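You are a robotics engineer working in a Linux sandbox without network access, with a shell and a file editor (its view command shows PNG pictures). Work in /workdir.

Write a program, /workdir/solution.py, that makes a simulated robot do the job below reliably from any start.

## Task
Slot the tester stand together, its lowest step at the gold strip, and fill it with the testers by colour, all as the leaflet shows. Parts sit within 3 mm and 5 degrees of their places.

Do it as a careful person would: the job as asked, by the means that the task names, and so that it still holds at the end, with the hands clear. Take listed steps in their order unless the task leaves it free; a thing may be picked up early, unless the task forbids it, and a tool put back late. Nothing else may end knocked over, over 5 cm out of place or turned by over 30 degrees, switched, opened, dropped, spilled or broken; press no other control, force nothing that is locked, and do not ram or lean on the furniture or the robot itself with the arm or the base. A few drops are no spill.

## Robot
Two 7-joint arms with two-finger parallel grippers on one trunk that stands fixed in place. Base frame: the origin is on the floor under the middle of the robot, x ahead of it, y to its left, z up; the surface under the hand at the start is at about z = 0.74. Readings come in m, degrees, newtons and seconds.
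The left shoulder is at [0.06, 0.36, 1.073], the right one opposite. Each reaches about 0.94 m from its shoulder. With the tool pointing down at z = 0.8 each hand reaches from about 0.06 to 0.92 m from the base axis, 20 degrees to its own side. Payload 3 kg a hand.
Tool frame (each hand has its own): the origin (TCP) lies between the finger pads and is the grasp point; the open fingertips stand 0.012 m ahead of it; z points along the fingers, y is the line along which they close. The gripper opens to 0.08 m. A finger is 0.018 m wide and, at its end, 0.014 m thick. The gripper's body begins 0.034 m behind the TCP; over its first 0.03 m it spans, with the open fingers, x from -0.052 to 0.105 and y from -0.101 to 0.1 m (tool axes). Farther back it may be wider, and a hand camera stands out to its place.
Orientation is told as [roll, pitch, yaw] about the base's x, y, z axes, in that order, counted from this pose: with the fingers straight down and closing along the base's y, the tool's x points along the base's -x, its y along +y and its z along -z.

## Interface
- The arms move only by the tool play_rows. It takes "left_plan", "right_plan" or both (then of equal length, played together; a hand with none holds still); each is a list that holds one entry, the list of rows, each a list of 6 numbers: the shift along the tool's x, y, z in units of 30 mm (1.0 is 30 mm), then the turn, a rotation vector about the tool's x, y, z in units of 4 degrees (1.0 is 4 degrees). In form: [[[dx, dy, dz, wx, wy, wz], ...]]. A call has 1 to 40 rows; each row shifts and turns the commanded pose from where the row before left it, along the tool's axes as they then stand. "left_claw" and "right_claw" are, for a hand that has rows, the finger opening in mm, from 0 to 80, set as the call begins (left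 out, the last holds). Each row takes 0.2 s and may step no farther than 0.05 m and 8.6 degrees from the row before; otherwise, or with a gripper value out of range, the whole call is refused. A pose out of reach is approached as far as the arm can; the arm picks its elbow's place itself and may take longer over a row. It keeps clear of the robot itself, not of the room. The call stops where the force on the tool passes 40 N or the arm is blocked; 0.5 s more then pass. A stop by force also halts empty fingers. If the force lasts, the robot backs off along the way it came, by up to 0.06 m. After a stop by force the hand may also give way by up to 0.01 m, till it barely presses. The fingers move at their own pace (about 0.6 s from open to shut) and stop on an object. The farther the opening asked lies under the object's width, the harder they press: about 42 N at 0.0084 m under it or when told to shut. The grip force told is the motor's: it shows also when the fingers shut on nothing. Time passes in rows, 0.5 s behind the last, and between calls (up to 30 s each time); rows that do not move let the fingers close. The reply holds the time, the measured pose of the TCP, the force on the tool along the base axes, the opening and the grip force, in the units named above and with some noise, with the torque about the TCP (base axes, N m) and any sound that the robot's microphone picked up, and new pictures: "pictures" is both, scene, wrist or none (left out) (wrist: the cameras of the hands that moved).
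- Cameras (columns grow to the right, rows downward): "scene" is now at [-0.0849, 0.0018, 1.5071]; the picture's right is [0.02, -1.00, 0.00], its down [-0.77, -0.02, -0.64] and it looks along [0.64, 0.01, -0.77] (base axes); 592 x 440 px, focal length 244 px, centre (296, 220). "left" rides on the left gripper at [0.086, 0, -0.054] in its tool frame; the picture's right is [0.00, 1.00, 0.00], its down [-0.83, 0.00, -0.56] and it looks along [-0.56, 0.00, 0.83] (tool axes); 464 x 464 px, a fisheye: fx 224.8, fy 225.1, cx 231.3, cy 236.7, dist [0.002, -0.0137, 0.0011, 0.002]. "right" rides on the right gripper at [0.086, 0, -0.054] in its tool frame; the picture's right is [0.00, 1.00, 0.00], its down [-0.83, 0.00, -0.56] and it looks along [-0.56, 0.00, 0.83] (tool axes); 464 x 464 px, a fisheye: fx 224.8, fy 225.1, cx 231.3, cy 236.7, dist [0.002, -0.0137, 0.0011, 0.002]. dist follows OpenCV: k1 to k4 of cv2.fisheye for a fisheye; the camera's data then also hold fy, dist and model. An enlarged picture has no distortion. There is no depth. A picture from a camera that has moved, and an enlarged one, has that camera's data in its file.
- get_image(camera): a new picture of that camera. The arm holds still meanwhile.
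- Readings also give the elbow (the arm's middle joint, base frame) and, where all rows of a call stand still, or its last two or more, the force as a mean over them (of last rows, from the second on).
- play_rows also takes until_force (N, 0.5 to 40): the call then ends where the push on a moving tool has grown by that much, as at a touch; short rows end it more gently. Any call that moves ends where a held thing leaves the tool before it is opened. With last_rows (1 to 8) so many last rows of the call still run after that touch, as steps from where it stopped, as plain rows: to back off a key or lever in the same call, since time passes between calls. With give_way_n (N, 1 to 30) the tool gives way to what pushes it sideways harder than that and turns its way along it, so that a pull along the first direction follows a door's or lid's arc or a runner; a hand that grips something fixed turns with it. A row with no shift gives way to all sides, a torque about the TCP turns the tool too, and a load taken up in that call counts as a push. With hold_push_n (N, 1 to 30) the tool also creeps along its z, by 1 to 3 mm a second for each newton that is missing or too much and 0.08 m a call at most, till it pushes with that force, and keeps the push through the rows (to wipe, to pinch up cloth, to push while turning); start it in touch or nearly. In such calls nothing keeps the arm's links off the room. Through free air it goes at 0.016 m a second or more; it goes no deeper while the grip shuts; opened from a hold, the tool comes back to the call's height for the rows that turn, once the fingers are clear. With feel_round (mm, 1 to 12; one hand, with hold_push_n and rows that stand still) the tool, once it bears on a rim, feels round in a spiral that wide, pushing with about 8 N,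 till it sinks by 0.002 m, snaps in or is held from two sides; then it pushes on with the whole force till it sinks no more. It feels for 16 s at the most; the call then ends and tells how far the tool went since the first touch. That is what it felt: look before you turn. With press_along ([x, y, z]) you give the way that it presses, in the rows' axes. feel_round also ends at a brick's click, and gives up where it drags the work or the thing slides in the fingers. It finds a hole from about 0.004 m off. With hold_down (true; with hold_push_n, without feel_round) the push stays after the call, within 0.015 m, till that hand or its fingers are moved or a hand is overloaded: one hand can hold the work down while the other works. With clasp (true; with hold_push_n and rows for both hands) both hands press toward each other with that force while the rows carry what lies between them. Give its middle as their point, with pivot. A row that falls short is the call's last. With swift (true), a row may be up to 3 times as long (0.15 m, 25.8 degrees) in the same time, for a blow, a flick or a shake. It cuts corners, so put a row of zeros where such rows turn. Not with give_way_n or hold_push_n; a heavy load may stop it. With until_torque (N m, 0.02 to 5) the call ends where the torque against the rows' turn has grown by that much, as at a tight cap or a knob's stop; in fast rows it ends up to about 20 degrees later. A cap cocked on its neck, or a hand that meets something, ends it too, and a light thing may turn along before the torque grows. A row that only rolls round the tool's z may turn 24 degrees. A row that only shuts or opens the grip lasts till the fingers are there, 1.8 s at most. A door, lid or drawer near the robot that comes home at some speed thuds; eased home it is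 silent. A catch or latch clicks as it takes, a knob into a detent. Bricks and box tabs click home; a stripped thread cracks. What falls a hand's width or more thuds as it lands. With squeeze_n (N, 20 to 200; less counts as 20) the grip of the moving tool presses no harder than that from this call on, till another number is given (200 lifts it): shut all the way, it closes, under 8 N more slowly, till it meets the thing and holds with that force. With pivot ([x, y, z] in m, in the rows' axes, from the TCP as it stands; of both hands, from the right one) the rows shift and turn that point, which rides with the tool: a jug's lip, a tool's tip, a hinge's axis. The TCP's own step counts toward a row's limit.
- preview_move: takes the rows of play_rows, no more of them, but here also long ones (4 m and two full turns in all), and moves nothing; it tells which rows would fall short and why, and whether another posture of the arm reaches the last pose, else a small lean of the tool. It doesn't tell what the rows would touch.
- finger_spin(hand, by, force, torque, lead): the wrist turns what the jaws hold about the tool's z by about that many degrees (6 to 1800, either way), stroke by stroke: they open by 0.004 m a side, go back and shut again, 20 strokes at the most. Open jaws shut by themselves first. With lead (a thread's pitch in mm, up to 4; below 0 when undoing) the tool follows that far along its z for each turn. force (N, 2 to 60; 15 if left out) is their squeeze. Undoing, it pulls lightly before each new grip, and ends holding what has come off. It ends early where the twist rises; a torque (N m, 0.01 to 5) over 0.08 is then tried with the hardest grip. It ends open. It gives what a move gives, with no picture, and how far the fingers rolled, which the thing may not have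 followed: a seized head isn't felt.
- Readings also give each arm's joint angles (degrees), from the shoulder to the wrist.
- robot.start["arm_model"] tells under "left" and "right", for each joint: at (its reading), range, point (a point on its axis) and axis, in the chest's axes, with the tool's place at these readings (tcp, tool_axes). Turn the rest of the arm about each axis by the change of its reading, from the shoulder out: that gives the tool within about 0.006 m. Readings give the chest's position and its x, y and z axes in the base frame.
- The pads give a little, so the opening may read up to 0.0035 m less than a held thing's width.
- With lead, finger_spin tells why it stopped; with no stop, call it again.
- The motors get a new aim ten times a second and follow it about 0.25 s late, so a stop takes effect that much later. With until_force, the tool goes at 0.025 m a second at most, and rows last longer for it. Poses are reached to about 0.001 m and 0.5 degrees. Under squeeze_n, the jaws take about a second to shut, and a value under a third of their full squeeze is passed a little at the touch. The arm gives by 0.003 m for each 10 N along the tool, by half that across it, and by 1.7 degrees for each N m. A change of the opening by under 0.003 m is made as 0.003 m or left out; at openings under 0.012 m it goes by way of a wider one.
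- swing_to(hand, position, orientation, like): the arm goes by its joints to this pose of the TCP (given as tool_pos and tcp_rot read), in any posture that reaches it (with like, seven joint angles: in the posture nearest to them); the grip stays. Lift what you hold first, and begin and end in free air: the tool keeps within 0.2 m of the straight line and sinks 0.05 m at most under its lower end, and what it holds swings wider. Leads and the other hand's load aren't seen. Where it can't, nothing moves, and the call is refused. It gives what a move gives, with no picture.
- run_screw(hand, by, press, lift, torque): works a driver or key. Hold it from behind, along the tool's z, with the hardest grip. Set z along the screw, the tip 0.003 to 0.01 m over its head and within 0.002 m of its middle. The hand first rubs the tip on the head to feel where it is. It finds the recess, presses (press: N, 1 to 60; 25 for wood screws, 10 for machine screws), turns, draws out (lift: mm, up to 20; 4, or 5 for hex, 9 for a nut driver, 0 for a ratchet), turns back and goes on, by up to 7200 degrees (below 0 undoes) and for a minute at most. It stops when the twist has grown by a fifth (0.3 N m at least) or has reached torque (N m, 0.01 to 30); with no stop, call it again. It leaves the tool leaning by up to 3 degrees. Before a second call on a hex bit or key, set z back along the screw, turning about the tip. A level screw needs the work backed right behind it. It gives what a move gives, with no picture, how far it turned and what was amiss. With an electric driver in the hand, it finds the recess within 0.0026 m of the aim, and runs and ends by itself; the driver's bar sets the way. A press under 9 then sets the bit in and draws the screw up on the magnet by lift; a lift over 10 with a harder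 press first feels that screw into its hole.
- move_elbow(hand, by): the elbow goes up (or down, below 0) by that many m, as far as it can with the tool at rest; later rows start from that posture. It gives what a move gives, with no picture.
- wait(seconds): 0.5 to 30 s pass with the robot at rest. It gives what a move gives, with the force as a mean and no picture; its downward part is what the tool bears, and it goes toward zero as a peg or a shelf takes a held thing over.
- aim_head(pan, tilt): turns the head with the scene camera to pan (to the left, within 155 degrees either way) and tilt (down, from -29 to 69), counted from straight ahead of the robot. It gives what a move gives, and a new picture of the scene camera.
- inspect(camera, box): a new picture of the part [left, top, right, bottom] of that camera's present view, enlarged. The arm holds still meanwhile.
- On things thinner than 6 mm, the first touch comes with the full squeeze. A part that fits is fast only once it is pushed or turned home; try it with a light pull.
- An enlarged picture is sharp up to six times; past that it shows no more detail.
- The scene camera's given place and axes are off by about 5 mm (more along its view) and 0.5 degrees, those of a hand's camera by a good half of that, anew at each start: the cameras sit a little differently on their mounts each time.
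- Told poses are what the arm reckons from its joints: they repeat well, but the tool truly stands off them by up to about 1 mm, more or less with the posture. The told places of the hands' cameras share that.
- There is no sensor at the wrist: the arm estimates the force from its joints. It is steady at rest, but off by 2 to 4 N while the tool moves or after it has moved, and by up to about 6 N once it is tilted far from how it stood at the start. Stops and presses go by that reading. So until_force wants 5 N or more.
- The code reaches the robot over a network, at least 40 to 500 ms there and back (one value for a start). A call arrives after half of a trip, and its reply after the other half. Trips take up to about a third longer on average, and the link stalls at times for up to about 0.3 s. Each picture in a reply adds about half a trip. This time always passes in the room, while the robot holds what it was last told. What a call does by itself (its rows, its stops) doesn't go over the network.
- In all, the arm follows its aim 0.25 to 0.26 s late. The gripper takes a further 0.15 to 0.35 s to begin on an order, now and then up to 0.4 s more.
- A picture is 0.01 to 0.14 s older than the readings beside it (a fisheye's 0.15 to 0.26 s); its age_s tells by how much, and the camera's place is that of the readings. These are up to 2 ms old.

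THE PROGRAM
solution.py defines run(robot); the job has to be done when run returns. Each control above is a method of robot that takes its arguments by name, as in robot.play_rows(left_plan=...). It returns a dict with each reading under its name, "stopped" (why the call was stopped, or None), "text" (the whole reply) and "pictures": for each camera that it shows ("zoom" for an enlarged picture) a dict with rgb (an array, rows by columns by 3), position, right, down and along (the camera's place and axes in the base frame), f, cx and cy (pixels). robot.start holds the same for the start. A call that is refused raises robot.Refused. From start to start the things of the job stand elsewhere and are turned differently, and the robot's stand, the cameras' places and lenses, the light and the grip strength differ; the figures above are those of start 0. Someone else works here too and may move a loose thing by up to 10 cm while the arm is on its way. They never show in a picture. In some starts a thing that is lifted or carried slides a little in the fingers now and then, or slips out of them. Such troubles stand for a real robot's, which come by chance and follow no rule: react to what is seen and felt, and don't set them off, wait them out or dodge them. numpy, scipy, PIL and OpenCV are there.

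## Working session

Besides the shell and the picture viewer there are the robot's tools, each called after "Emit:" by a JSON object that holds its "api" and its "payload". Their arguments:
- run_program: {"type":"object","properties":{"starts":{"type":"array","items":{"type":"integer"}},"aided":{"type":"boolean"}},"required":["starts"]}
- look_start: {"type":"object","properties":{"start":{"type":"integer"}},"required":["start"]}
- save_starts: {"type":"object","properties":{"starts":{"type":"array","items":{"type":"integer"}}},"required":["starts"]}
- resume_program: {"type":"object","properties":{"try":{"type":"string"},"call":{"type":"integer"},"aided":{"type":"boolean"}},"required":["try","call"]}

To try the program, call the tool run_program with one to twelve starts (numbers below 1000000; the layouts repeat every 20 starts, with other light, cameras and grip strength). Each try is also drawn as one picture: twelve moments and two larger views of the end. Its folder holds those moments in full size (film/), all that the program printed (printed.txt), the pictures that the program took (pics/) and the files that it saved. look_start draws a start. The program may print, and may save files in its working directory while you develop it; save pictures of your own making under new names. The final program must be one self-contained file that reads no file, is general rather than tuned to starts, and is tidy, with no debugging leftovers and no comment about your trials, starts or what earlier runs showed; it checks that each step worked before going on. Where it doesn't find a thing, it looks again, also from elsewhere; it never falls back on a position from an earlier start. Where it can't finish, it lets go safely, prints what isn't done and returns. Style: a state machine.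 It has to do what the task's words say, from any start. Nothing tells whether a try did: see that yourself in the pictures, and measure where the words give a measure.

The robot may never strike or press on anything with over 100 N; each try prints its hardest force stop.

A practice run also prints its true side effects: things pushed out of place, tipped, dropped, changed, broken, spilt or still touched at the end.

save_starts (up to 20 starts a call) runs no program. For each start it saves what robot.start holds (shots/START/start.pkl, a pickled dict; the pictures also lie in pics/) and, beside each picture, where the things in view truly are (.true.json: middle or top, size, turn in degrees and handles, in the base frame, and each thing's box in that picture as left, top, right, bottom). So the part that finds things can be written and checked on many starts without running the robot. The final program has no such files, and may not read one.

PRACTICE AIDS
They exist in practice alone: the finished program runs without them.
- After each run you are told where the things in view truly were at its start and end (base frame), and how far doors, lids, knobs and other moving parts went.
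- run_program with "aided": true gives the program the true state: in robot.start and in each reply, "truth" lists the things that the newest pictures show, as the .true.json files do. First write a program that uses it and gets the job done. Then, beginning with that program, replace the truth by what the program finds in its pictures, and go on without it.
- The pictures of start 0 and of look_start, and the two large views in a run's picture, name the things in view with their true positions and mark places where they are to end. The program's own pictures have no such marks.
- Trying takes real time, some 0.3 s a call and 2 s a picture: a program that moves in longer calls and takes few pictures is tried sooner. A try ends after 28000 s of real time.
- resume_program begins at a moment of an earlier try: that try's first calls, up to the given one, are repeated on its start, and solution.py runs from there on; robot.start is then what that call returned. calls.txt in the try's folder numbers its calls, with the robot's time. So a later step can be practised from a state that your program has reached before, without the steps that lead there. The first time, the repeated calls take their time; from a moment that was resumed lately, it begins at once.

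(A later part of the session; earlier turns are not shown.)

```bash
cd /workdir && cat src/40_arms.py src/50_world.py
```

```text
# ---------------------------------------------------------------------------------------------------
# Driving the robot
# ---------------------------------------------------------------------------------------------------

class Stopped(Exception):
    """A move that should have been free met something, or lost what it carried."""


class Link:
    """The robot's controls, and its latest readings."""

    def __init__(self, robot):
        self.robot, self.reply = robot, robot.start

    def call(self, control, **arguments):
        self.reply = getattr(self.robot, control)(**arguments)
        return self.reply

    def close_up(self, camera, whole, points, hand=()):
        """The part of a camera's whole view that shows the points, enlarged."""
        pixels = np.clip(whole.pixels(points), 0, whole.size)
        reply = self.robot.inspect(camera=camera, box=[int(value) for value in (*pixels.min(0), *pixels.max(0))])
        return View(reply["pictures"]["zoom"], inverse(whole.told) @ whole.pose, hand)


class Arm:
    """One arm: its readings, its moves, its camera and what it holds."""

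    def __init__(self, link, side):
        start = link.robot.start
        chest = frame(np.array(start["chest position"]) * 1000, np.array(start["chest axes"]).T)
        self.link, self.side = link, side
        self.chain = Chain(start["arm_model"][side], chest)
        self.aim = self.pose
        self.camera_correction = np.eye(4)

    def reading(self, name):
        return np.array(self.link.reply[f"{self.side}_{name}"], float)

    @property
    def pose(self):
        axes = Rotation.from_euler("xyz", self.reading("tcp_rot"), degrees=True).as_matrix()
        return frame(self.reading("tool_pos") * 1000, axes) @ DOWN

    @property
    def joints(self):
        return self.reading("joint angles")

    @property
    def gap(self):
        return float(self.reading("finger_gap")) * 1000

    @property
    def is_empty(self):
        """Whether the fingers have shut on nothing."""
        return self.gap < 2

    @property
    def solids(self):
        """The hand and the forearm."""
        limbs = [Solid(frame(middle), np.full(3, 50.0)) for middle in self.chain.limbs(self.joints[None])[0]]
        return moved(fingers(self.gap) + PALM + CAMERA_AND_WRIST, self.pose) + limbs

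    def play(self, rows, opening=None, **options):
        """Play rows of changes in mm and degrees; tells whether they ran to their end."""
        if opening is not None:
            options[f"{self.side}_claw"] = float(opening)
        rows = (np.array(rows) / (30, 30, 30, 4, 4, 4)).tolist()
        return not self.link.call("play_rows", **{f"{self.side}_plan": [rows]}, **options)["stopped"]

    def glide(self, *poses, step=45, rest=0, **options):
        """Go through the poses in straight lines; with until_force, tells whether the tool met nothing."""
        rows, here = [], self.aim
        for pose in poses:
            change = change_of(inverse(here) @ pose)
            count = int(max(np.linalg.norm(change[:3]) / step, np.linalg.norm(change[3:]) / 8)) + 1
            stations = [nudge(change * k / count) for k in range(count + 1)]
            rows += [change_of(inverse(a) @ b) for a, b in zip(stations, stations[1:])]
            here = pose
        rows += [np.zeros(6)] * rest
        through = all(self.play(rows[k:k + 40], **options) for k in range(0, len(rows), 40))
        self.note_arrival(here)
        if not through and "until_force" not in options:
            raise Stopped(self.link.reply["stopped"])
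        return through

    def set_fingers(self, opening):
        self.play([np.zeros(6)], opening)

    def feel_for_pocket(self):
        """Push down lightly and feel round till the held thing sinks in."""
        self.play([np.zeros(6)] * 3, hold_push_n=10, feel_round=3, press_along=(-self.aim[2, :3]).tolist())
        self.aim = self.pose

    def drag(self, way, push):
        """Press the fingertips on what they touch, and draw it along the way (x, y) in short steps."""
        goal = self.pose[:2, 3] + way
        for _ in range(int(np.linalg.norm(way) / 8) + 12):
            force, left = self.reading("contact_force")[2], goal - self.pose[:2, 3]
            if np.linalg.norm(left) < 3:
                break
            along = unit(left) * min(np.linalg.norm(left), 8) * (force > 0.7 * push)
            step = np.r_[along, np.clip((force - push) / 3.5, -5, 2)]
            self.aim = shift(*step) @ self.aim
            if not self.play([np.r_[step @ self.aim[:3, :3] / 3, 0, 0, 0]] * 3):
                raise Stopped(self.link.reply["stopped"])
        self.glide(raised(self.pose, 3), raised(self.pose, 20), step=6)

    def swing(self, poses, joints):
        """Go by the joints to the last of the poses, in free air; through them in rows if the robot finds no way."""
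        end = poses[-1]
        angles = Rotation.from_matrix((end @ inverse(DOWN))[:3, :3]).as_euler("xyz", degrees=True)
        try:
            self.link.call("swing_to", hand=self.side, position=(end[:3, 3] / 1000).tolist(),
                           orientation=angles.tolist(), like=np.array(joints).tolist())
            self.note_arrival(end)
        except self.link.robot.Refused:
            self.glide(*poses)
        if self.link.reply["stopped"] or distance(self.pose, end) > 10:
            raise Stopped(self.link.reply["stopped"])

    def note_arrival(self, pose):
        """Rows go on from the pose last commanded, unless the tool was kept from it."""
        miss = change_of(inverse(pose) @ self.pose)
        self.aim = pose if np.linalg.norm(miss[:3]) < 1.5 and np.linalg.norm(miss[3:]) < 0.8 else self.pose

    def look(self, *poses, **options):
        """Go through the poses, come to rest and take a picture."""
        self.glide(*poses, rest=2, pictures="wrist", **options)
        return View(self.link.reply["pictures"][self.side], self.camera_correction,
                    moved(fingers(self.gap) + PALM, self.pose))

# ---------------------------------------------------------------------------------------------------
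# The things of the job, and where they are
# ---------------------------------------------------------------------------------------------------

# The leaflet's steps from the top one down, each from left to right as seen from the gold strip.
LEAFLET_ROWS = (
    ("spray", SPRAY, BOTTLE_POCKETS, ("pink", "purple", "teal", "black")),
    ("dropper", DROPPER, BOTTLE_POCKETS, ("brown", "red", "orange", "blue")),
    ("pot", POT, POT_POCKETS, ("white", "yellow", "green")),
)
TESTER_MATERIALS = {"black": "black sign", "brown": "brown walnut"}
POCKET_FLOOR = 4
MOST_FAILURES = 12  # for one thing


@dataclass
class Grip:
    tool: np.ndarray  # the tool's pose in the thing's frame
    width: float      # the gap between the fingers when they hold it
    opening: float    # the gap while they go round it
    cost: float = 0.0
    lying: bool = False  # whether it is for a tester on its side

    @property
    def release(self):
        return self.width + (6 if self.lying else 8)


@dataclass(eq=False)
class Thing:
    name: str
    shape: Shape
    looks: Looks = None
    grips: list = ()
    turns: tuple = (0,)       # turns about its upright axis that leave it the same
    seat: np.ndarray = None   # its place on the plinth
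    depth: float = 0.0        # how far it slides down into that place
    supports: tuple = ()      # the things that take it there
    entry: tuple = ()         # poses, counted from the seat, by which it goes in
    parent: object = None     # the plinth, the rack or the arm that bears it; None on the table
    local: np.ndarray = None  # its pose on the parent; None while it is not found
    fallen: Looks = None      # how a tester shows on its side
    grip: Grip = None         # how the fingers hold it
    grasped: np.ndarray = None  # its pose in the fingers when they shut, or after it last slid in them
    failures: int = 0         # steps with it that went wrong
    bad_tries: tuple = ()     # the arm, grip and turn of each of those
    catches: int = 0          # times that it caught on its way in

    @property
    def pose(self):
        return self.local if self.parent is None else self.parent.pose @ self.local

    @property
    def is_round(self):
        return isinstance(self.shape, Turned)

    @property
    def is_lying(self):
        return self.is_round and tilt_of(self.pose) > 45

    def set(self, pose, parent=None):
        self.parent, self.local = parent, pose if parent is None else inverse(parent.pose) @ pose

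    def forget(self):
        self.parent = self.local = None

    def height_over(self, pose, goal):
        """How far the thing at pose stands over the goal, at its worst point."""
        points = np.zeros((1, 3)) if self.is_round else self.shape.skin
        return float((apply(pose, points) - apply(goal, points))[:, 2].max())


def corner_first(along, height, tilt):
    """A cheek tipped over the front corner of its tenon."""
    return shift(along - 80, 0, height - 14) @ turn(y=-tilt) @ shift(80, 0, 14)


def make_parts(plinth):
    """The stand's parts, in the order in which they go on."""
    cheek_grips = [Grip(tool_pose((along, 0, height), yaw, lean), 9, 26, cost) for along, height, yaw, lean, cost in
                   ((31, 64, 0, 20, 0), (24, 70, 0, 11, 0.5), (24, 76, 0, 20, 1.2), (24, 76, 0, 30, 1.4), (24, 76, 180, -24, 1.6))]
    # The corner dips into the slot and slides up to its end; then the rest of the tenon is sure to fit.
    entry = (corner_first(4, 20, 4), corner_first(4, 8, 4), corner_first(-1.2, 8, 4), corner_first(-1.2, 7, 0))
    cheeks = tuple(Thing(f"{side} cheek", CHEEK, None, cheek_grips, (0,), shift(x, 5) @ turn(z=90), 14, (plinth,), entry)
                   for side, x in (("left", -CHEEK_X), ("right", CHEEK_X)))
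    brace_grips = [Grip(tool_pose((-50, 0, 30), 0, lean), 6, 24, abs(lean) / 50) for lean in (0, 12, -10)]
    brace = Thing("cross brace", BRACE, None, brace_grips, (0, 180), shift(0, 10, 12), 40, cheeks)
    sign_grips = [Grip(tool_pose((-55, 0, 89), 0, 20), 6, 24)]
    sign = Thing("header sign", SIGN, None, sign_grips, (0, 180), shift(0, 92, 99), 36, cheeks)
    shelves = []
    for name, (middle, height) in zip(("pot shelf", "middle shelf", "top shelf"), STEPS):
        shape, webs = (POT_SHELF, (-32, 32)) if name == "pot shelf" else (BOTTLE_SHELF, (0, -50, 50))
        grips = [Grip(tool_pose((x, 0, 17.2), 90), 26.5, 35, abs(x) / 100) for x in webs]
        shelves.append(Thing(name, shape, shelf_looks(shape), grips, (0, 180), shift(0, middle + 5, height), 12, cheeks))
    return [*cheeks, brace, *shelves, sign]


def tester_grips(shape):
    """By the cap from above; on its side, aslant by the cap to stand it up, or across the body to lay it elsewhere."""
    (height, width), slants = ((31, 39.5), (36, 48)) if shape is POT else ((69.5, 18.5), (45, 55))
    grips = [Grip(tool_pose((0, 0, height), 0, lean), width, width + 13, abs(lean - 20) / 40) for lean in (20, 28, 10, 0)]
    grips += [Grip(tool_pose((-3, 0, height + (3 if shape is POT else 1)), 0, lean), width, width + 13, 0, True) for lean in slants]
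    body = 2 * shape.radius - 0.5
    return grips + [Grip(tool_pose((-3, 0, 0.35 * shape.height + 5), *lean), body, body + 13, 0, True) for lean in ((0, 90), (180, -90))]


def make_testers(shelves):
    """The testers, in the order in which they go in."""
    testers = []
    for (kind, shape, pockets, colours), shelf in zip(LEAFLET_ROWS, shelves[::-1]):
        for x, colour in zip(pockets, colours):
            materials = TESTER_MATERIALS.get(colour, colour)
            testers.append(Thing(f"{colour} {kind}", shape, tester_looks(shape, materials), tester_grips(shape),
                                 tuple(range(0, 360, 15)), shelf.seat @ shift(x, 0, POCKET_FLOOR), 12 - POCKET_FLOOR, (shelf,),
                                 fallen=lying_looks(shape, materials)))
    return testers


class World:
    """What is known of the table, kept up to date from the pictures."""

    def __init__(self):
        self.plinth = Thing("plinth", PLINTH, PLINTH_LOOKS)
        self.rack = Thing("rack", RACK, RACK_LOOKS)
        self.leaflet = Thing("leaflet", LEAFLET, LEAFLET_LOOKS)
        self.parts = make_parts(self.plinth)
        self.cheeks, self.brace, self.shelves, self.sign = self.parts[:2], self.parts[2], self.parts[3:6], self.parts[6]
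        self.racked = [*self.cheeks, self.brace, self.sign]
        self.testers = make_testers(self.shelves)
        self.things = [self.plinth, self.rack, self.leaflet] + self.parts + self.testers
        self.table = None  # the outline of the table's top

    def children(self, parent):
        return [thing for thing in self.things if thing.parent is parent and thing.local is not None]

    def missing(self):
        return [thing for thing in self.things if thing.local is None]

    def unseated(self):
        return [thing for thing in self.parts + self.testers if thing.parent is not self.plinth]

    def waiting(self):
        """What is still to be seated, in order; a tester that was given up doesn't hold up the others."""
        return [thing for thing in self.unseated() if not (thing.is_round and thing.failures >= MOST_FAILURES)]

    def held(self):
        return [thing for thing in self.things if isinstance(thing.parent, Arm)]

    def note_losses(self):
        for thing in self.held():
            if thing.parent.is_empty:
                thing.forget()

    def frame_of(self, root):
        """The root with the flat parts that it bears."""
        return [root] + [child for child in self.children(root) if not child.is_round]

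    def loose_testers(self):
        return [thing for thing in self.children(None) if thing.is_round]

    def solids(self, without=()):
        return [solid for thing in self.things if thing.local is not None and thing not in without
                for solid in moved(thing.shape.solids, thing.pose)]

    def on_table(self, points, margin):
        return all(cv2.pointPolygonTest(self.table, (float(x), float(y)), True) > margin for x, y, *_ in points)

    def fit_group(self, members, root, views, prior, jumps=2):
        """Measure the pose of root by the edges of members, which are root itself or things that it bears."""
        shape = Shape()
        for member in members:
            shape.add(member.shape, inverse(root.pose) @ member.pose)
        return fit_pose(shape, views, root.pose, prior, self.solids(members), jumps=jumps)

    def measure(self, thing, views, within=5.0):
        """Measure a thing that stands on the table, with all that it bears."""
        if thing.is_round:
            return fit_pose(thing.shape, views, thing.pose, (within, within, 0, 0, 0, 0), self.solids([thing]))
        return self.fit_group(self.frame_of(thing), thing, views, (within, within, 0, 0, 0, 1 + within / 5), 2 + (within > 10))

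    def align(self, view):
        """Set a far camera right against the stand, for one picture."""
        fit = self.fit_group(self.frame_of(self.plinth), self.plinth, [view], (3, 3, 3, 0.1, 0.1, 0.2))
        if fit.quality > 0.5:
            view.pose = self.plinth.pose @ inverse(fit.pose) @ view.pose
        return view

    def measure_seat(self, thing, seat, view):
        """Where a thing's seat is, judged by the parts that take it."""
        members = thing.supports if thing.is_round else self.frame_of(self.plinth)
        fit = self.fit_group(members, self.plinth, [view], (1.2, 1.2, 1.2, 0, 0, 0.3), jumps=1)
        return (fit.pose if fit.quality > 0.4 else self.plinth.pose) @ seat

    def measure_hold(self, thing, views):
        """Measure how a thing sits in the fingers; tells whether the pictures show it there."""
        arm, blockers, best = thing.parent, self.solids([thing]), None
        if arm.is_empty:
            return False
        start, pivot = arm.pose @ thing.grasped, inverse(thing.grasped)
        for drop, slide, twist in ((0, 1.2, 0.5), (6, 5, 2), (18, 5, 2), (6, 10, 14)):
            fit = fit_pose(thing.shape, views, raised(start, -drop), (slide, 1, slide, 0.5, twist, 0.5), blockers, pivot)
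            if best is None or fit.beats(best):
                best = fit
            if best.quality > 0.85:
                break
        thing.set(best.pose, arm)
        if best.quality > 0.5 and (distance(best.pose, start) > 3 or angle_between(best.pose, start) > 1.5):
            thing.grasped = thing.local
        return best.quality > 0.3

    def measure_seated(self, thing, views):
        """Measure a thing that should be in its seat, but may be perched on it."""
        blockers, half = self.solids([thing]), thing.depth / 2
        fit = fit_pose(thing.shape, views, thing.pose, (1.5, 1.5, 3, 1, 1, 1), blockers)
        if fit.quality < 0.85:
            perched = fit_pose(thing.shape, views, raised(thing.pose, half), (3, 3, half, 2, 3, 1), blockers, jumps=3)
            fit = perched if perched.beats(fit) else fit
        return fit

    def find(self, thing, views, near=None):
        """Look for a thing on the table, or on its part near a pose; tells whether it was found."""
        if thing.looks is None:
            return thing.local is not None
        area = self.table if near is None else overlap(self.table, rectangle(-150, 150, -150, 150) + near[:2, 3])
        blockers = self.solids([thing] + self.children(thing))
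        found = thing.looks.find(views, blockers, area)
        if thing.fallen and (not found or found[0][0] < 0.6):
            found += [(0.85 * merit, pose) for merit, pose in thing.fallen.find(views, blockers, area)]
        if thing in self.shelves:
            found = [(merit, pose) for merit, pose in found if shelf_kind(views, pose) is thing.shape]
        merit, pose = max(found, key=lambda item: item[0], default=(0, None))
        if merit < 0.3:
            return False
        thing.set(pose)
        if thing is self.rack:
            for part, (_, slot) in zip(self.racked, RACK_SLOTS):
                if part.local is None:
                    part.parent, part.local = thing, slot
        return True

    def track(self, thing, view, least_shown=0.0):
        """Follow a thing that stands on the table in a new picture; tells whether the picture shows it."""
        fit = self.measure(thing, [view])
        if fit.count < 25 or fit.shown < least_shown:
            return False
        if thing.is_lying:
            return self.find(thing, [view], near=thing.pose)
        if fit.quality < 0.6 and not thing.is_round:
            wide = self.measure(thing, [view], within=16)
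            fit = wide if wide.beats(fit) else fit
        blockers = self.solids([thing] + self.children(thing))
        if fit.quality > 0.5 and (not thing.is_round or thing.looks.score([view], fit.pose, blockers) > 0.3):
            thing.set(fit.pose)
            return True
        return self.find(thing, [view], near=thing.pose)

    def track_around(self, point, view, target):
        """Follow the target and what stands near the point; tells whether the picture shows the target."""
        shown = self.track(target, view)
        for thing in self.children(None):
            if thing not in (target, self.leaflet) and np.linalg.norm(thing.pose[:2, 3] - point[:2]) < 200:
                self.track(thing, view, least_shown=0.7 if thing.is_round else 0.3)
        return shown
```

```bash
cd /workdir && cat src/60_planning.py src/20_vision.py
```

```text
# ---------------------------------------------------------------------------------------------------
# Planning: which arm, which grip, which way
# ---------------------------------------------------------------------------------------------------

LEAST_ROOM = 5.0    # degrees to a joint's end
LEAST_GAP = 3.0     # between the hand and what it must not touch
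RULED_OUT = -99.0
HOOK = tool_pose((1.7, 0, -4.7), 0, -35) @ shift(9, 0, -12)  # the open fingertips with their edges in a slot
SEAT_TURNS = {0: 0.0, 12: 0.15, -12: 0.15, 24: 0.4, -24: 0.4}  # a tester goes in with the camera toward the gold strip


def spread(points, poses):
    return points @ poses[:, :3, :3].transpose(0, 2, 1) + poses[:, None, :3, 3]


@dataclass
class Plan:
    """One thing's way: the arm takes it, turned by turn, with the grip, and sets it at the goal."""
    thing: Thing
    arm: Arm
    grip: Grip
    turn: float
    goal: np.ndarray = None  # on the plinth if seating, else in the base frame
    seating: bool = False

    @property
    def pick(self):
        return self.thing.pose @ turn(z=self.turn) @ self.grip.tool


class Planner:
    def __init__(self, world, arms):
        self.world, self.arms = world, arms

    def room(self, arm, poses):
        """The joints' room at each pose and on the way down to it, and the postures there."""
        poses = np.array(poses)
        joints, room = arm.chain.solve(np.concatenate([poses, raised(poses, 120)]))
        return room.reshape(2, -1).min(0), joints[:len(poses)]

    def rate(self, arm, poses, opening, solids):
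        """How well the arm can work at each pose, from 0 to 2; far below 0 where it can't."""
        room, joints = self.room(arm, poses)
        merits, reached = np.full(len(room), RULED_OUT), room > LEAST_ROOM
        if reached.any():
            skins = spread(hand_skin(opening), np.array(poses)[reached])
            gaps = np.minimum(clearance(skins, solids), clearance(arm.chain.limbs(joints[reached]), solids) - Chain.LIMB_RADIUS)
            across = np.maximum(-np.array(poses)[reached, 1, 3] * np.sign(arm.chain.shoulder[1]) - 80, 0)
            merit = np.minimum(room[reached], 30) / 30 + np.minimum(gaps, 15) / 15 - across / 250
            merits[reached] = np.where((gaps > LEAST_GAP) & (skins[..., 2].min(1) > TABLE_Z + 1), merit, RULED_OUT)
        return merits

    def seat_goals(self, thing):
        """The poses on the plinth in which a thing may be seated, with their costs."""
        if thing.is_round:
            return [(thing.seat @ turn(z=90 + yaw), cost) for yaw, cost in SEAT_TURNS.items()]
        return [(thing.seat @ turn(z=yaw), yaw / 600) for yaw in thing.turns]

    def plan(self, thing, arms, goals, seating=False, ignoring=()):
        """The best plan that brings a thing to one of the goals, or None."""
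        solids = self.world.solids([thing, *ignoring, *self.world.held()])
        base = self.world.plinth.pose if seating else np.eye(4)
        best, best_merit = None, RULED_OUT / 2
        for arm in arms:
            for grip in [grip for grip in thing.grips if grip.lying == thing.is_lying]:
                picks = [thing.pose @ turn(z=yaw) @ grip.tool for yaw in thing.turns]
                takes = self.rate(arm, picks, grip.opening, solids) - [angle_between(arm.aim, pick) / 500 for pick in picks]
                takes -= [sum(0.3 * (1 + (tried is grip and abs(yaw - turned) < 40)) for by, tried, turned in thing.bad_tries if by is arm)
                          for yaw in thing.turns]
                puts = np.zeros(1)
                if goals and takes.max() > RULED_OUT / 2:
                    puts = self.rate(arm, [base @ goal @ grip.tool for goal, _ in goals], grip.release, solids)
                    puts -= [cost for _, cost in goals]
                merit = takes.max() + puts.max() - grip.cost - distance(arm.aim, picks[0]) / 3000
                if merit > best_merit:
                    goal = goals[puts.argmax()][0] if goals else None
                    best, best_merit = Plan(thing, arm, grip, thing.turns[takes.argmax()], goal, seating), merit
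        return best

    def plan_seating(self, thing, arms, ignoring=()):
        return self.plan(thing, arms, self.seat_goals(thing), True, ignoring)

    def plan_held(self, thing, goals, seating):
        """The best way to set a thing at one of the goals as it sits in the fingers, or None."""
        arm, grip = thing.parent, thing.grip
        base = self.world.plinth.pose if seating else np.eye(4)
        poses = [base @ goal @ inverse(thing.local) for goal, _ in goals]
        merits = self.rate(arm, poses, grip.release, self.world.solids(self.world.held())) - [cost for _, cost in goals]
        return Plan(thing, arm, grip, 0, goals[merits.argmax()][0], seating) if merits.max() > RULED_OUT / 2 else None

    def is_clear(self, plan):
        return self.rate(plan.arm, [plan.pick], plan.grip.opening, self.world.solids([plan.thing]))[0] > RULED_OUT

    def hand_space(self, plan):
        """Points on the hand where the plan takes its thing, and where it seats it."""
        poses = [plan.pick] + ([self.world.plinth.pose @ plan.goal @ plan.grip.tool] if plan.seating else [])
        return spread(hand_skin(plan.grip.opening), np.array(poses)).reshape(-1, 3)

    def seating_room(self, thing, arm, bases):
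        """The joints' room for seating a thing with the arm, at each pose of the plinth."""
        goals, grips = [goal for goal, _ in self.seat_goals(thing)], thing.grips
        if thing.is_round:
            goals, grips = goals[:1], grips[:1]
        elif thing.local is not None and thing.parent not in self.arms:
            grips = [grip for grip in grips
                     if self.room(arm, [thing.pose @ turn(z=yaw) @ grip.tool for yaw in thing.turns])[0].max() > LEAST_ROOM]
        if not grips:
            return np.full(len(bases), RULED_OUT)
        poses = [base @ goal @ grip.tool for base in bases for goal in goals for grip in grips]
        return self.room(arm, poses)[0].reshape(len(bases), -1).max(1)

    def spare_goals(self, thing, keep_clear=()):
        """Free places from where an arm can seat the thing later, with their costs."""
        world = self.world
        if thing in world.racked:
            slot = RACK_SLOTS[world.racked.index(thing)][1]
            return [(world.rack.pose @ slot @ turn(z=yaw), 0.0) for yaw in thing.turns]
        solids = world.solids([thing])
        spots = [shift(*spot, TABLE_Z) for spot in grid(np.arange(320, 720, 25), np.arange(-450, 451, 25))]
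        footprint = thing.shape.skin[::6] * (1 + thing.is_lying, 1 + thing.is_lying, 0) + (0, 0, 15)
        skins = spread(footprint, np.array(spots))
        gaps = clearance(skins, solids)
        if len(keep_clear):
            gaps = np.minimum(gaps, cKDTree(keep_clear[:, :2]).query(skins[..., :2])[0].min(1))
        takers = [arm for arm in self.arms if self.seating_room(thing, arm, [world.plinth.pose])[0] > LEAST_ROOM] or self.arms
        costs = [min(distance(spot, frame(arm.chain.shoulder)) for arm in takers) for spot in spots]
        costs = np.maximum(np.array(costs) - 700, 0) / 50 - np.minimum(gaps, 70) / 40
        costs += [distance(spot, thing.pose) / 800 for spot in spots]
        best = [i for i in np.argsort(costs) if gaps[i] > 22 and world.on_table(skins[i, ::4], 20)][:40]
        goals = [(spots[i] @ turn(z=yaw), costs[i]) for i in best for yaw in ((0, 90, 180, 270) if thing.is_round else (0, 180))]
        if thing.fallen:  # one that can't be stood up yet is laid with its top toward the robot
            goals += [(spots[i] @ turn(z=yaw) @ thing.fallen.rest, costs[i] + 3) for i in best for yaw in (150, 180, 210)]
        return goals

    def plinth_way(self, goal):
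        """Points that the plinth covers on its way to a pose."""
        start = self.world.plinth.pose
        poses = [shift(*(share * (goal - start)[:3, 3])) @ start for share in np.linspace(0, 1, 8)]
        return spread(slab(-135, 135, -112, 112, -14, 15), np.array(poses)).reshape(-1, 3)

    def workplace(self):
        """The nearest pose to which the plinth can be drawn so that all the seats are in reach; None if it is there."""
        world = self.world
        fixed = world.solids([world.plinth, *world.children(world.plinth), *world.testers])
        offsets = sorted(grid(np.arange(-300, 101, 20), np.arange(-160, 161, 20)), key=np.linalg.norm)
        bases = [shift(*offset) @ world.plinth.pose for offset in offsets]
        least = min(12.0, clearance(self.plinth_way(bases[0]), fixed) - 2)
        bases = bases[:1] + [base for base in bases[1:] if world.on_table(apply(base, border(135, 112, 0)[::5]), 5)
                             and clearance(self.plinth_way(base), fixed) > least]
        best, best_room = None, RULED_OUT
        for batch in [bases[:1]] + [bases[k:k + 25] for k in range(1, len(bases), 25)]:
            rooms = np.min([np.max([self.seating_room(thing, arm, batch) for arm in self.arms], 0)
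                            for thing in world.waiting()], 0)
            for base, room in zip(batch, rooms):
                if room > best_room + 1:
                    best, best_room = base, room
                if room > (LEAST_ROOM + 4 if base is bases[0] else LEAST_ROOM + 12):
                    return None if base is bases[0] else base
        return None if best is bases[0] else best

    def plan_drag(self, goal, arms):
        """The arm and the tool's pose on the plinth for drawing it to a pose by one of its slots, or None."""
        plinth = self.world.plinth
        y = 5 + np.copysign(23, (inverse(plinth.pose) @ goal)[1, 3])  # a finger lies against the slot's leading end
        hooks = np.array([shift(x, y) @ turn(z=yaw) @ HOOK for x in (-CHEEK_X, CHEEK_X) for yaw in (0, 180)])
        solids = self.world.solids([plinth])
        merits = np.array([sum(self.rate(arm, base @ hooks, 80, solids) for base in (plinth.pose, goal)) for arm in arms])
        arm, hook = np.unravel_index(merits.argmax(), merits.shape)
        return (arms[arm], hooks[hook]) if merits.max() > RULED_OUT / 2 else None

    def viewpoint(self, arm, point, yaw, height):
        """A pose within reach from which the hand's camera, turned by yaw from the arm's bearing, sees the point."""
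        way = np.array(point[:2]) - arm.chain.shoulder[:2]
        yaw = np.degrees(np.arctan2(way[1], way[0])) + yaw * (1 if arm.side == "right" else -1)
        spots = [point[:2] - unit(way) * back for back in range(0, 400, 20)]
        poses = [tool_pose((*spot, TABLE_Z + height), yaw, -10) @ shift(x=-25) for spot in spots]
        return poses[int(np.argmax(np.minimum(self.rate(arm, poses, 80, self.world.solids()), 1.4)))]

    def route(self, arm, goal):
        """The lowest clear way over to the goal: the pose to rise to, and for each swing its poses and last posture."""
        held = self.world.children(arm)
        skin = np.concatenate([hand_skin(round(arm.gap))[::3]] + [apply(thing.local, thing.shape.skin) for thing in held])
        solids = self.world.solids(held)
        for other in self.arms:
            if other is not arm:
                solids += other.solids
        shares = np.linspace(0, 1, 25)
        best, best_gap = None, -np.inf
        for stations in self.ways(arm, goal):
            joints = np.concatenate([a + shares[:, None] * (b - a) for (_, a), (_, b) in zip(stations, stations[1:])])
            tools = arm.chain.forward(joints)[0]
            skins = spread(skin, tools)
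            gaps = np.minimum(clearance(skins, solids), skins[..., 2].min(1) - TABLE_Z)
            gaps = np.minimum(gaps, clearance(arm.chain.limbs(joints), solids) - Chain.LIMB_RADIUS + 10)
            gap = (gaps - np.interp(np.linspace(0, 1, len(gaps)), (0, 0.2, 0.8, 1), (18, 35, 35, 18))).min()
            if gap > best_gap:
                best, best_gap = (stations, joints, tools), gap
            if gap > 0:
                break
        stations, joints, tools = best
        swings = []
        for first, (end, last) in zip(range(0, len(tools), 25), stations[1:]):
            leg = tools[first:first + 25, :3, 3]
            strays = np.linalg.norm(leg - leg[0] - shares[:, None] * (leg[-1] - leg[0]), axis=1).max() > 150
            if strays or leg[:, 2].min() < min(leg[0, 2], leg[-1, 2]) - 35:
                swings.append((tools[first + 3:first + 13:3], joints[first + 12]))
                first += 12
            swings.append(([*tools[first + 3:first - first % 25 + 24:3], end], last))
        return stations[0][0], swings

    def ways(self, arm, goal):
        """Ever higher ways to the goal, straight or by way of the arm's own side, as lists of (pose, posture)."""
        heights = np.arange(min(arm.aim[2, 3], goal[2, 3]), 1250, 25)
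        columns = []
        for pose, guess in ((arm.aim, arm.joints), (goal, None)):
            poses = [raised(pose, max(0, height - pose[2, 3])) for height in heights]
            joints, room = arm.chain.solve(poses, guess)
            highest = np.maximum.accumulate(np.where(room > 2, np.arange(len(poses)), 0))
            columns.append([(poses[k], joints[k]) for k in highest])
        for height, start, end in zip(heights, *columns):
            yield [start, end]
            if height > 1050:
                hub = frame((420, 0.5 * arm.chain.shoulder[1], height), end[0][:3, :3])
                joints, room = arm.chain.solve([hub], end[1])
                if room[0] > 2:
                    yield [start, (hub, joints[0]), end]

# ---------------------------------------------------------------------------------------------------
# Pictures
# ---------------------------------------------------------------------------------------------------

TABLE_RGB = np.array([116, 140, 165], np.float32) / 255
# Hue, saturation and brightness of each material, once a picture is balanced on the table's blue.
COLOURS = {
    "table": (210, 0.30, 0.60), "shade": (212, 0.30, 0.38), "wood": (39, 0.40, 0.68), "walnut": (23, 0.37, 0.32),
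    "rack": (31, 0.48, 0.42), "sign": (110, 0.18, 0.20), "white": (60, 0.04, 0.80), "grey": (60, 0.04, 0.50),
    "yellow": (45, 0.69, 0.72), "green": (112, 0.32, 0.58), "pink": (340, 0.29, 0.72), "purple": (264, 0.44, 0.52),
    "teal": (178, 0.55, 0.52), "black": (220, 0.06, 0.21), "brown": (17, 0.52, 0.33), "red": (2, 0.63, 0.50),
    "orange": (28, 0.70, 0.72), "blue": (228, 0.55, 0.48),
}


def sample(image, pixels):
    """The image's values at an array of pixels with three axes; 0 outside."""
    pixels = np.clip(pixels, -1e4, 1e4).astype(np.float32)
    return cv2.remap(image, pixels[..., 0], pixels[..., 1], cv2.INTER_LINEAR)


class View:
    """A picture, with the pose of its camera and the solids of the hand that carries it."""

    def __init__(self, picture, correction=np.eye(4), hand=()):
        self.rgb = np.asarray(picture["rgb"], np.float32) / 255
        axes = np.array([picture["right"], picture["down"], picture["along"]], float).T
        self.told = frame(np.array(picture["position"]) * 1000, Rotation.from_matrix(axes).as_matrix())
        self.pose = self.told @ correction
        self.focal = np.array([picture["f"], picture.get("fy", picture["f"])], float)
        self.centre = np.array([picture["cx"], picture["cy"]], float)
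        self.distortion = picture["dist"] if picture.get("model") == "fisheye" else None
        self.size = np.array(self.rgb.shape[1::-1])
        self.hand = list(hand)

    @property
    def eye(self):
        return self.pose[:3, 3]

    def project(self, points):
        """Pixels of points that are given in the camera's axes."""
        if self.distortion is None:
            return self.centre + self.focal * points[..., :2] / np.maximum(points[..., 2:], 1e-3)
        radius = np.maximum(np.hypot(points[..., 0], points[..., 1]), 1e-9)
        angle = np.minimum(np.arctan2(radius, points[..., 2]), 1.5)
        bent = angle * (1 + sum(k * angle ** (2 * i + 2) for i, k in enumerate(self.distortion)))
        return self.centre + self.focal * points[..., :2] * (bent / radius)[..., None]

    def pixels(self, points):
        return self.project(apply(inverse(self.pose), points))

    def contains(self, pixels, margin=3):
        inside = ((pixels > margin) & (pixels < self.size - 1 - margin)).all(-1)
        if self.distortion is not None:
            inside &= np.linalg.norm(pixels - self.centre, axis=-1) < self.size[0] / 2 + 14 - margin
        return inside

    def shows(self, points, blockers):
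        """Which of the points are in sight."""
        seen = sample(self.free, self.pixels(points)[None])[0] > 0.99
        for solid in blockers:
            seen &= ~solid.hides(self.eye, points + unit(self.eye - points), grow=-0.2)
        return seen

    def share(self, materials):
        return sum(self.materials[name] for name in materials) * self.free

    @cached_property
    def free(self):
        """1 where the picture shows the room, 0 where it shows the hand or nothing."""
        mask = self.contains(grid(*map(np.arange, self.size)), 0).reshape(self.size).T.astype(np.uint8).copy()
        for solid in self.hand:
            points = solid.skin(8)
            for piece in np.array_split(points[np.argsort(self.pixels(points)[:, 0])], 1 + len(points) // 150):
                cv2.fillConvexPoly(mask, cv2.convexHull(self.pixels(piece).round().astype(np.int32)), 0)
        return cv2.erode(mask, np.ones((7, 7), np.uint8)).astype(np.float32)

    @cached_property
    def gradient(self):
        """The change of each colour along x and y, as a share of the brightness round about."""
        smooth, level = (cv2.GaussianBlur(self.rgb, (0, 0), blur) for blur in (0.8, 6))
        return [cv2.Sobel(smooth, cv2.CV_32F, dx, 1 - dx, scale=1 / 8) / (level + 0.12) for dx in (1, 0)]

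    @cached_property
    def balanced(self):
        """The picture scaled so that the table has its own blue."""
        pixels = self.pixels(grid(np.arange(300, 800, 8), np.arange(-550, 550, 8), [TABLE_Z]))[None]
        seen = sample(self.rgb, pixels)[sample(self.free, pixels) > 0.99]
        blueness = (seen[:, 2] - seen[:, 0]) / (seen.sum(1) + 0.1)
        if len(seen) < 30:
            return self.rgb
        table = seen[blueness > np.percentile(blueness, 90) - 0.045]
        return cv2.GaussianBlur(self.rgb, (0, 0), 0.6) * TABLE_RGB / np.median(table, 0)

    @cached_property
    def materials(self):
        """For each material, how likely each pixel shows it."""
        hue, saturation, brightness = cv2.split(cv2.cvtColor(self.balanced.astype(np.float32), cv2.COLOR_RGB2HSV))
        hue, brightness = np.radians(hue), np.log(brightness + 0.04)
        likely = {}
        for name, (h, s, v) in COLOURS.items():
            off_hue = 2 * saturation * s * (1 - np.cos(hue - np.float32(np.radians(h)))) / 0.055 ** 2
            off_rest = ((saturation - s) / (0.05 + 0.1 * s)) ** 2 + ((brightness - np.float32(np.log(v + 0.04))) / 0.24) ** 2
            likely[name] = (1 + (off_hue + off_rest) / 8) ** -5
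        total = sum(likely.values()) + 0.002
        return {name: (value / total).astype(np.float32) for name, value in likely.items()}


# ---------------------------------------------------------------------------------------------------
# Measuring things, by their edges
# ---------------------------------------------------------------------------------------------------

@dataclass
class Fit:
    pose: np.ndarray
    quality: float  # the share of the expected edges that the pictures show
    count: int      # how many edge samples were expected
    shown: float = 1.0  # their share of those that would show if nothing hid them

    def beats(self, other):
        """Whether this fit is clearly the better one."""
        return self.quality > other.quality + 0.1 and self.quality * self.count > 1.15 * other.quality * other.count


def edge_profiles(view, pixels, normals, reach):
    """The strength (0 to 1) of edges found across each expected edge, and their exact offsets."""
    offsets = np.arange(-reach - 1, reach + 2)
    line = pixels[:, None] + offsets[:, None] * normals[:, None]
    tangents = normals[:, ::-1] * (1, -1)
    gx, gy = (sum(sample(part, line + along * tangents[:, None]) for along in (-1.5, 0, 1.5)) / 3 for part in view.gradient)
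    across, along = (np.linalg.norm(gx * way[:, :1, None] + gy * way[:, 1:, None], axis=-1) for way in (normals, tangents))
    before, here, after = across[:, :-2], across[:, 1:-1], across[:, 2:]
    clean = np.maximum(here - 1.5 * along[:, 1:-1], 0) ** 2
    strength = clean / (clean + 0.025 ** 2) * (here > before) * (here >= after) * view.contains(line[:, 1:-1])
    return strength, offsets[1:-1] + 0.5 * (after - before) / np.maximum(2 * here - before - after, 1e-9)


def gather_edges(shape, views, placing, guess, spread, blockers):
    """For the shape's edges in sight: how they move with each unknown, and the edges found near them."""
    found = []
    for view in views:
        to_camera = placing(guess, view)
        points, tangents = shape.edges(inverse(to_camera)[:3, 3])
        pixels = view.project(apply(to_camera, points))
        ways = view.project(apply(to_camera, points + 0.1 * tangents)) - pixels
        lengths = np.linalg.norm(ways, axis=1)
        seen = view.contains(pixels) & (lengths * np.linalg.norm(apply(to_camera, points), axis=1) > 0.02 * view.focal[0])
        in_room = apply(view.pose @ to_camera, points)
        for solid in list(blockers) + view.hand:
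            seen &= ~solid.hides(view.eye, in_room + 1.0 * unit(view.eye - in_room), grow=-0.2)
        if seen.any():
            points, pixels, normals = points[seen], pixels[seen], unit(ways[seen, ::-1] * (1, -1))
            slopes = [((view.project(apply(placing(guess + 0.01 * step, view), points)) - pixels) * normals).sum(1) * 100
                      for step in np.eye(len(guess))]
            found.append((view, pixels, normals, np.array(slopes).T))
    if not found:
        return None
    slopes = np.concatenate([item[3] for item in found])
    reach = int(np.clip(2.2 * np.percentile(np.linalg.norm(slopes * spread, axis=1), 85), 5, 60))
    profiles = [edge_profiles(view, pixels, normals, reach) for view, pixels, normals, _ in found]
    return slopes, np.concatenate([p[0] for p in profiles]), np.concatenate([p[1] for p in profiles])


def best_jump(slopes, strength, spread, guess, prior):
    """The change of the unknowns that lays most expected edges on found ones, by narrowing random trials."""
    random = np.random.default_rng(0)
    chosen = random.permutation(len(slopes))[:450]
    slopes, strength, reach = slopes[chosen], strength[chosen].astype(np.float32), strength.shape[1] // 2
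    width = max(1.0, 0.2 * np.median(np.linalg.norm(slopes * spread, axis=1)))
    seeds, scatter = np.zeros((1, len(spread))), spread
    for _ in range(5):
        trials = seeds[random.integers(len(seeds), size=2500)] + random.normal(size=(2500, len(spread))) * scatter
        trials = np.concatenate([seeds, trials])
        padded = np.pad(strength, ((0, 0), (int(3 * width) + 2,) * 2))
        near = np.max([np.roll(padded, k, 1) * np.exp(-0.5 * (k / width) ** 2)
                       for k in range(-int(2.5 * width), int(2.5 * width) + 1)], 0)
        columns = np.clip((trials @ slopes.T + reach + int(3 * width) + 2.5).astype(int), 0, near.shape[1] - 1)
        scores = near[np.arange(len(slopes)), columns].mean(1) - 0.002 * (((guess + trials) / prior) ** 2).sum(1)
        seeds = trials[np.argsort(-scores)[:25]]
        scatter, width = scatter * 0.45, max(0.9, width * 0.7)
    return seeds[0]


def fit_edges(shape, views, placing, prior, blockers=(), jumps=2):
    """Fit unknowns, expected near 0 within prior, where placing(unknowns, view) puts the shape in a camera."""
    prior = np.maximum(np.array(prior, float), 1e-4)
    guess = np.zeros(len(prior))
    for share in [1, 0.4, 0.4][:jumps] + [0, 0]:
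        edges = gather_edges(shape, views, placing, guess, prior * share, blockers)
        if edges is None or len(edges[0]) < 12:
            return guess, 0.0, 0
        slopes, strength, offsets = edges
        change = best_jump(slopes, strength, prior * share, guess, prior) if share else np.zeros(len(prior))
        for width in (1.5, 1.0, 0.8, 0.7, 0.7):
            misses = offsets - (slopes @ change)[:, None]
            match = strength * np.exp(-0.5 * (misses / width) ** 2)
            weights, misses = match.max(1), misses[np.arange(len(match)), match.argmax(1)]
            weighted = slopes.T * weights * min(1, 400 / len(weights))  # samples along an edge err alike
            change += np.linalg.solve(weighted @ slopes + np.diag(prior ** -2.0),
                                      weighted @ misses - (guess + change) / prior ** 2)
        guess, matched = guess + change, (np.abs(misses) < 1.0) & (weights > 0.15)
    telling = slopes[:, :2] ** 2 + 1e-9  # a shape that is off along one way still matches the edges that run that way
    return guess, float(min(matched.mean(), 0.2 + (matched @ telling / telling.sum(0)).min())), len(matched)


def fit_pose(shape, views, pose, prior, blockers=(), pivot=np.eye(4), jumps=2):
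    """Measure a thing expected at pose; prior tells how far it may be off along and about the pivot's axes."""
    def placed(change):
        return pose @ pivot @ nudge(change) @ inverse(pivot)

    change, quality, count = fit_edges(shape, views, lambda change, view: inverse(view.pose) @ placed(change),
                                       prior, blockers, jumps)
    unhidden = max(len(shape.edges(apply(inverse(placed(change)), view.eye))[0]) for view in views)
    return Fit(placed(change), quality, count, count / max(unhidden, 1))


def fit_camera(shots, plinth, camera_prior, play, blockers):
    """Correct a camera by its shots of the plinth, each a list of views from one place; the plinth may be off by play.

    Sets the views right, and gives the camera's correction and the plinth's fit.
    """
    def placing(change, view):
        return inverse(view.told @ nudge(change[:6])) @ plinth @ nudge(change[6:])

    def misses(change):
        return np.r_[np.ravel([apply(placing(change, shot[0]), corners) - there for shot, there in zip(shots, seen)]),
                     change / prior]

    prior = np.array([*camera_prior, play, play, 0.5, 1e-3, 1e-3, play / 4])
    corners, views = slab(-135, 135, -112, 112, 0, 200), sum(shots, [])
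    seen = [apply(inverse(shot[0].pose) @ fit_pose(PLINTH, shot, plinth, (10, 10, 5, 0.4, 0.4, 1.5), blockers, jumps=3).pose,
                  corners) for shot in shots]
    rough = least_squares(misses, np.zeros(12), x_scale=prior).x
    fine, quality, count = fit_edges(PLINTH, views, lambda change, view: placing(rough + change, view), prior, blockers, jumps=0)
    change = rough + fine
    for view in views:
        view.pose = view.told @ nudge(change[:6])
    return nudge(change[:6]), Fit(plinth @ nudge(change[6:] * (1, 1, 0, 0, 0, 1)), quality, count)
```

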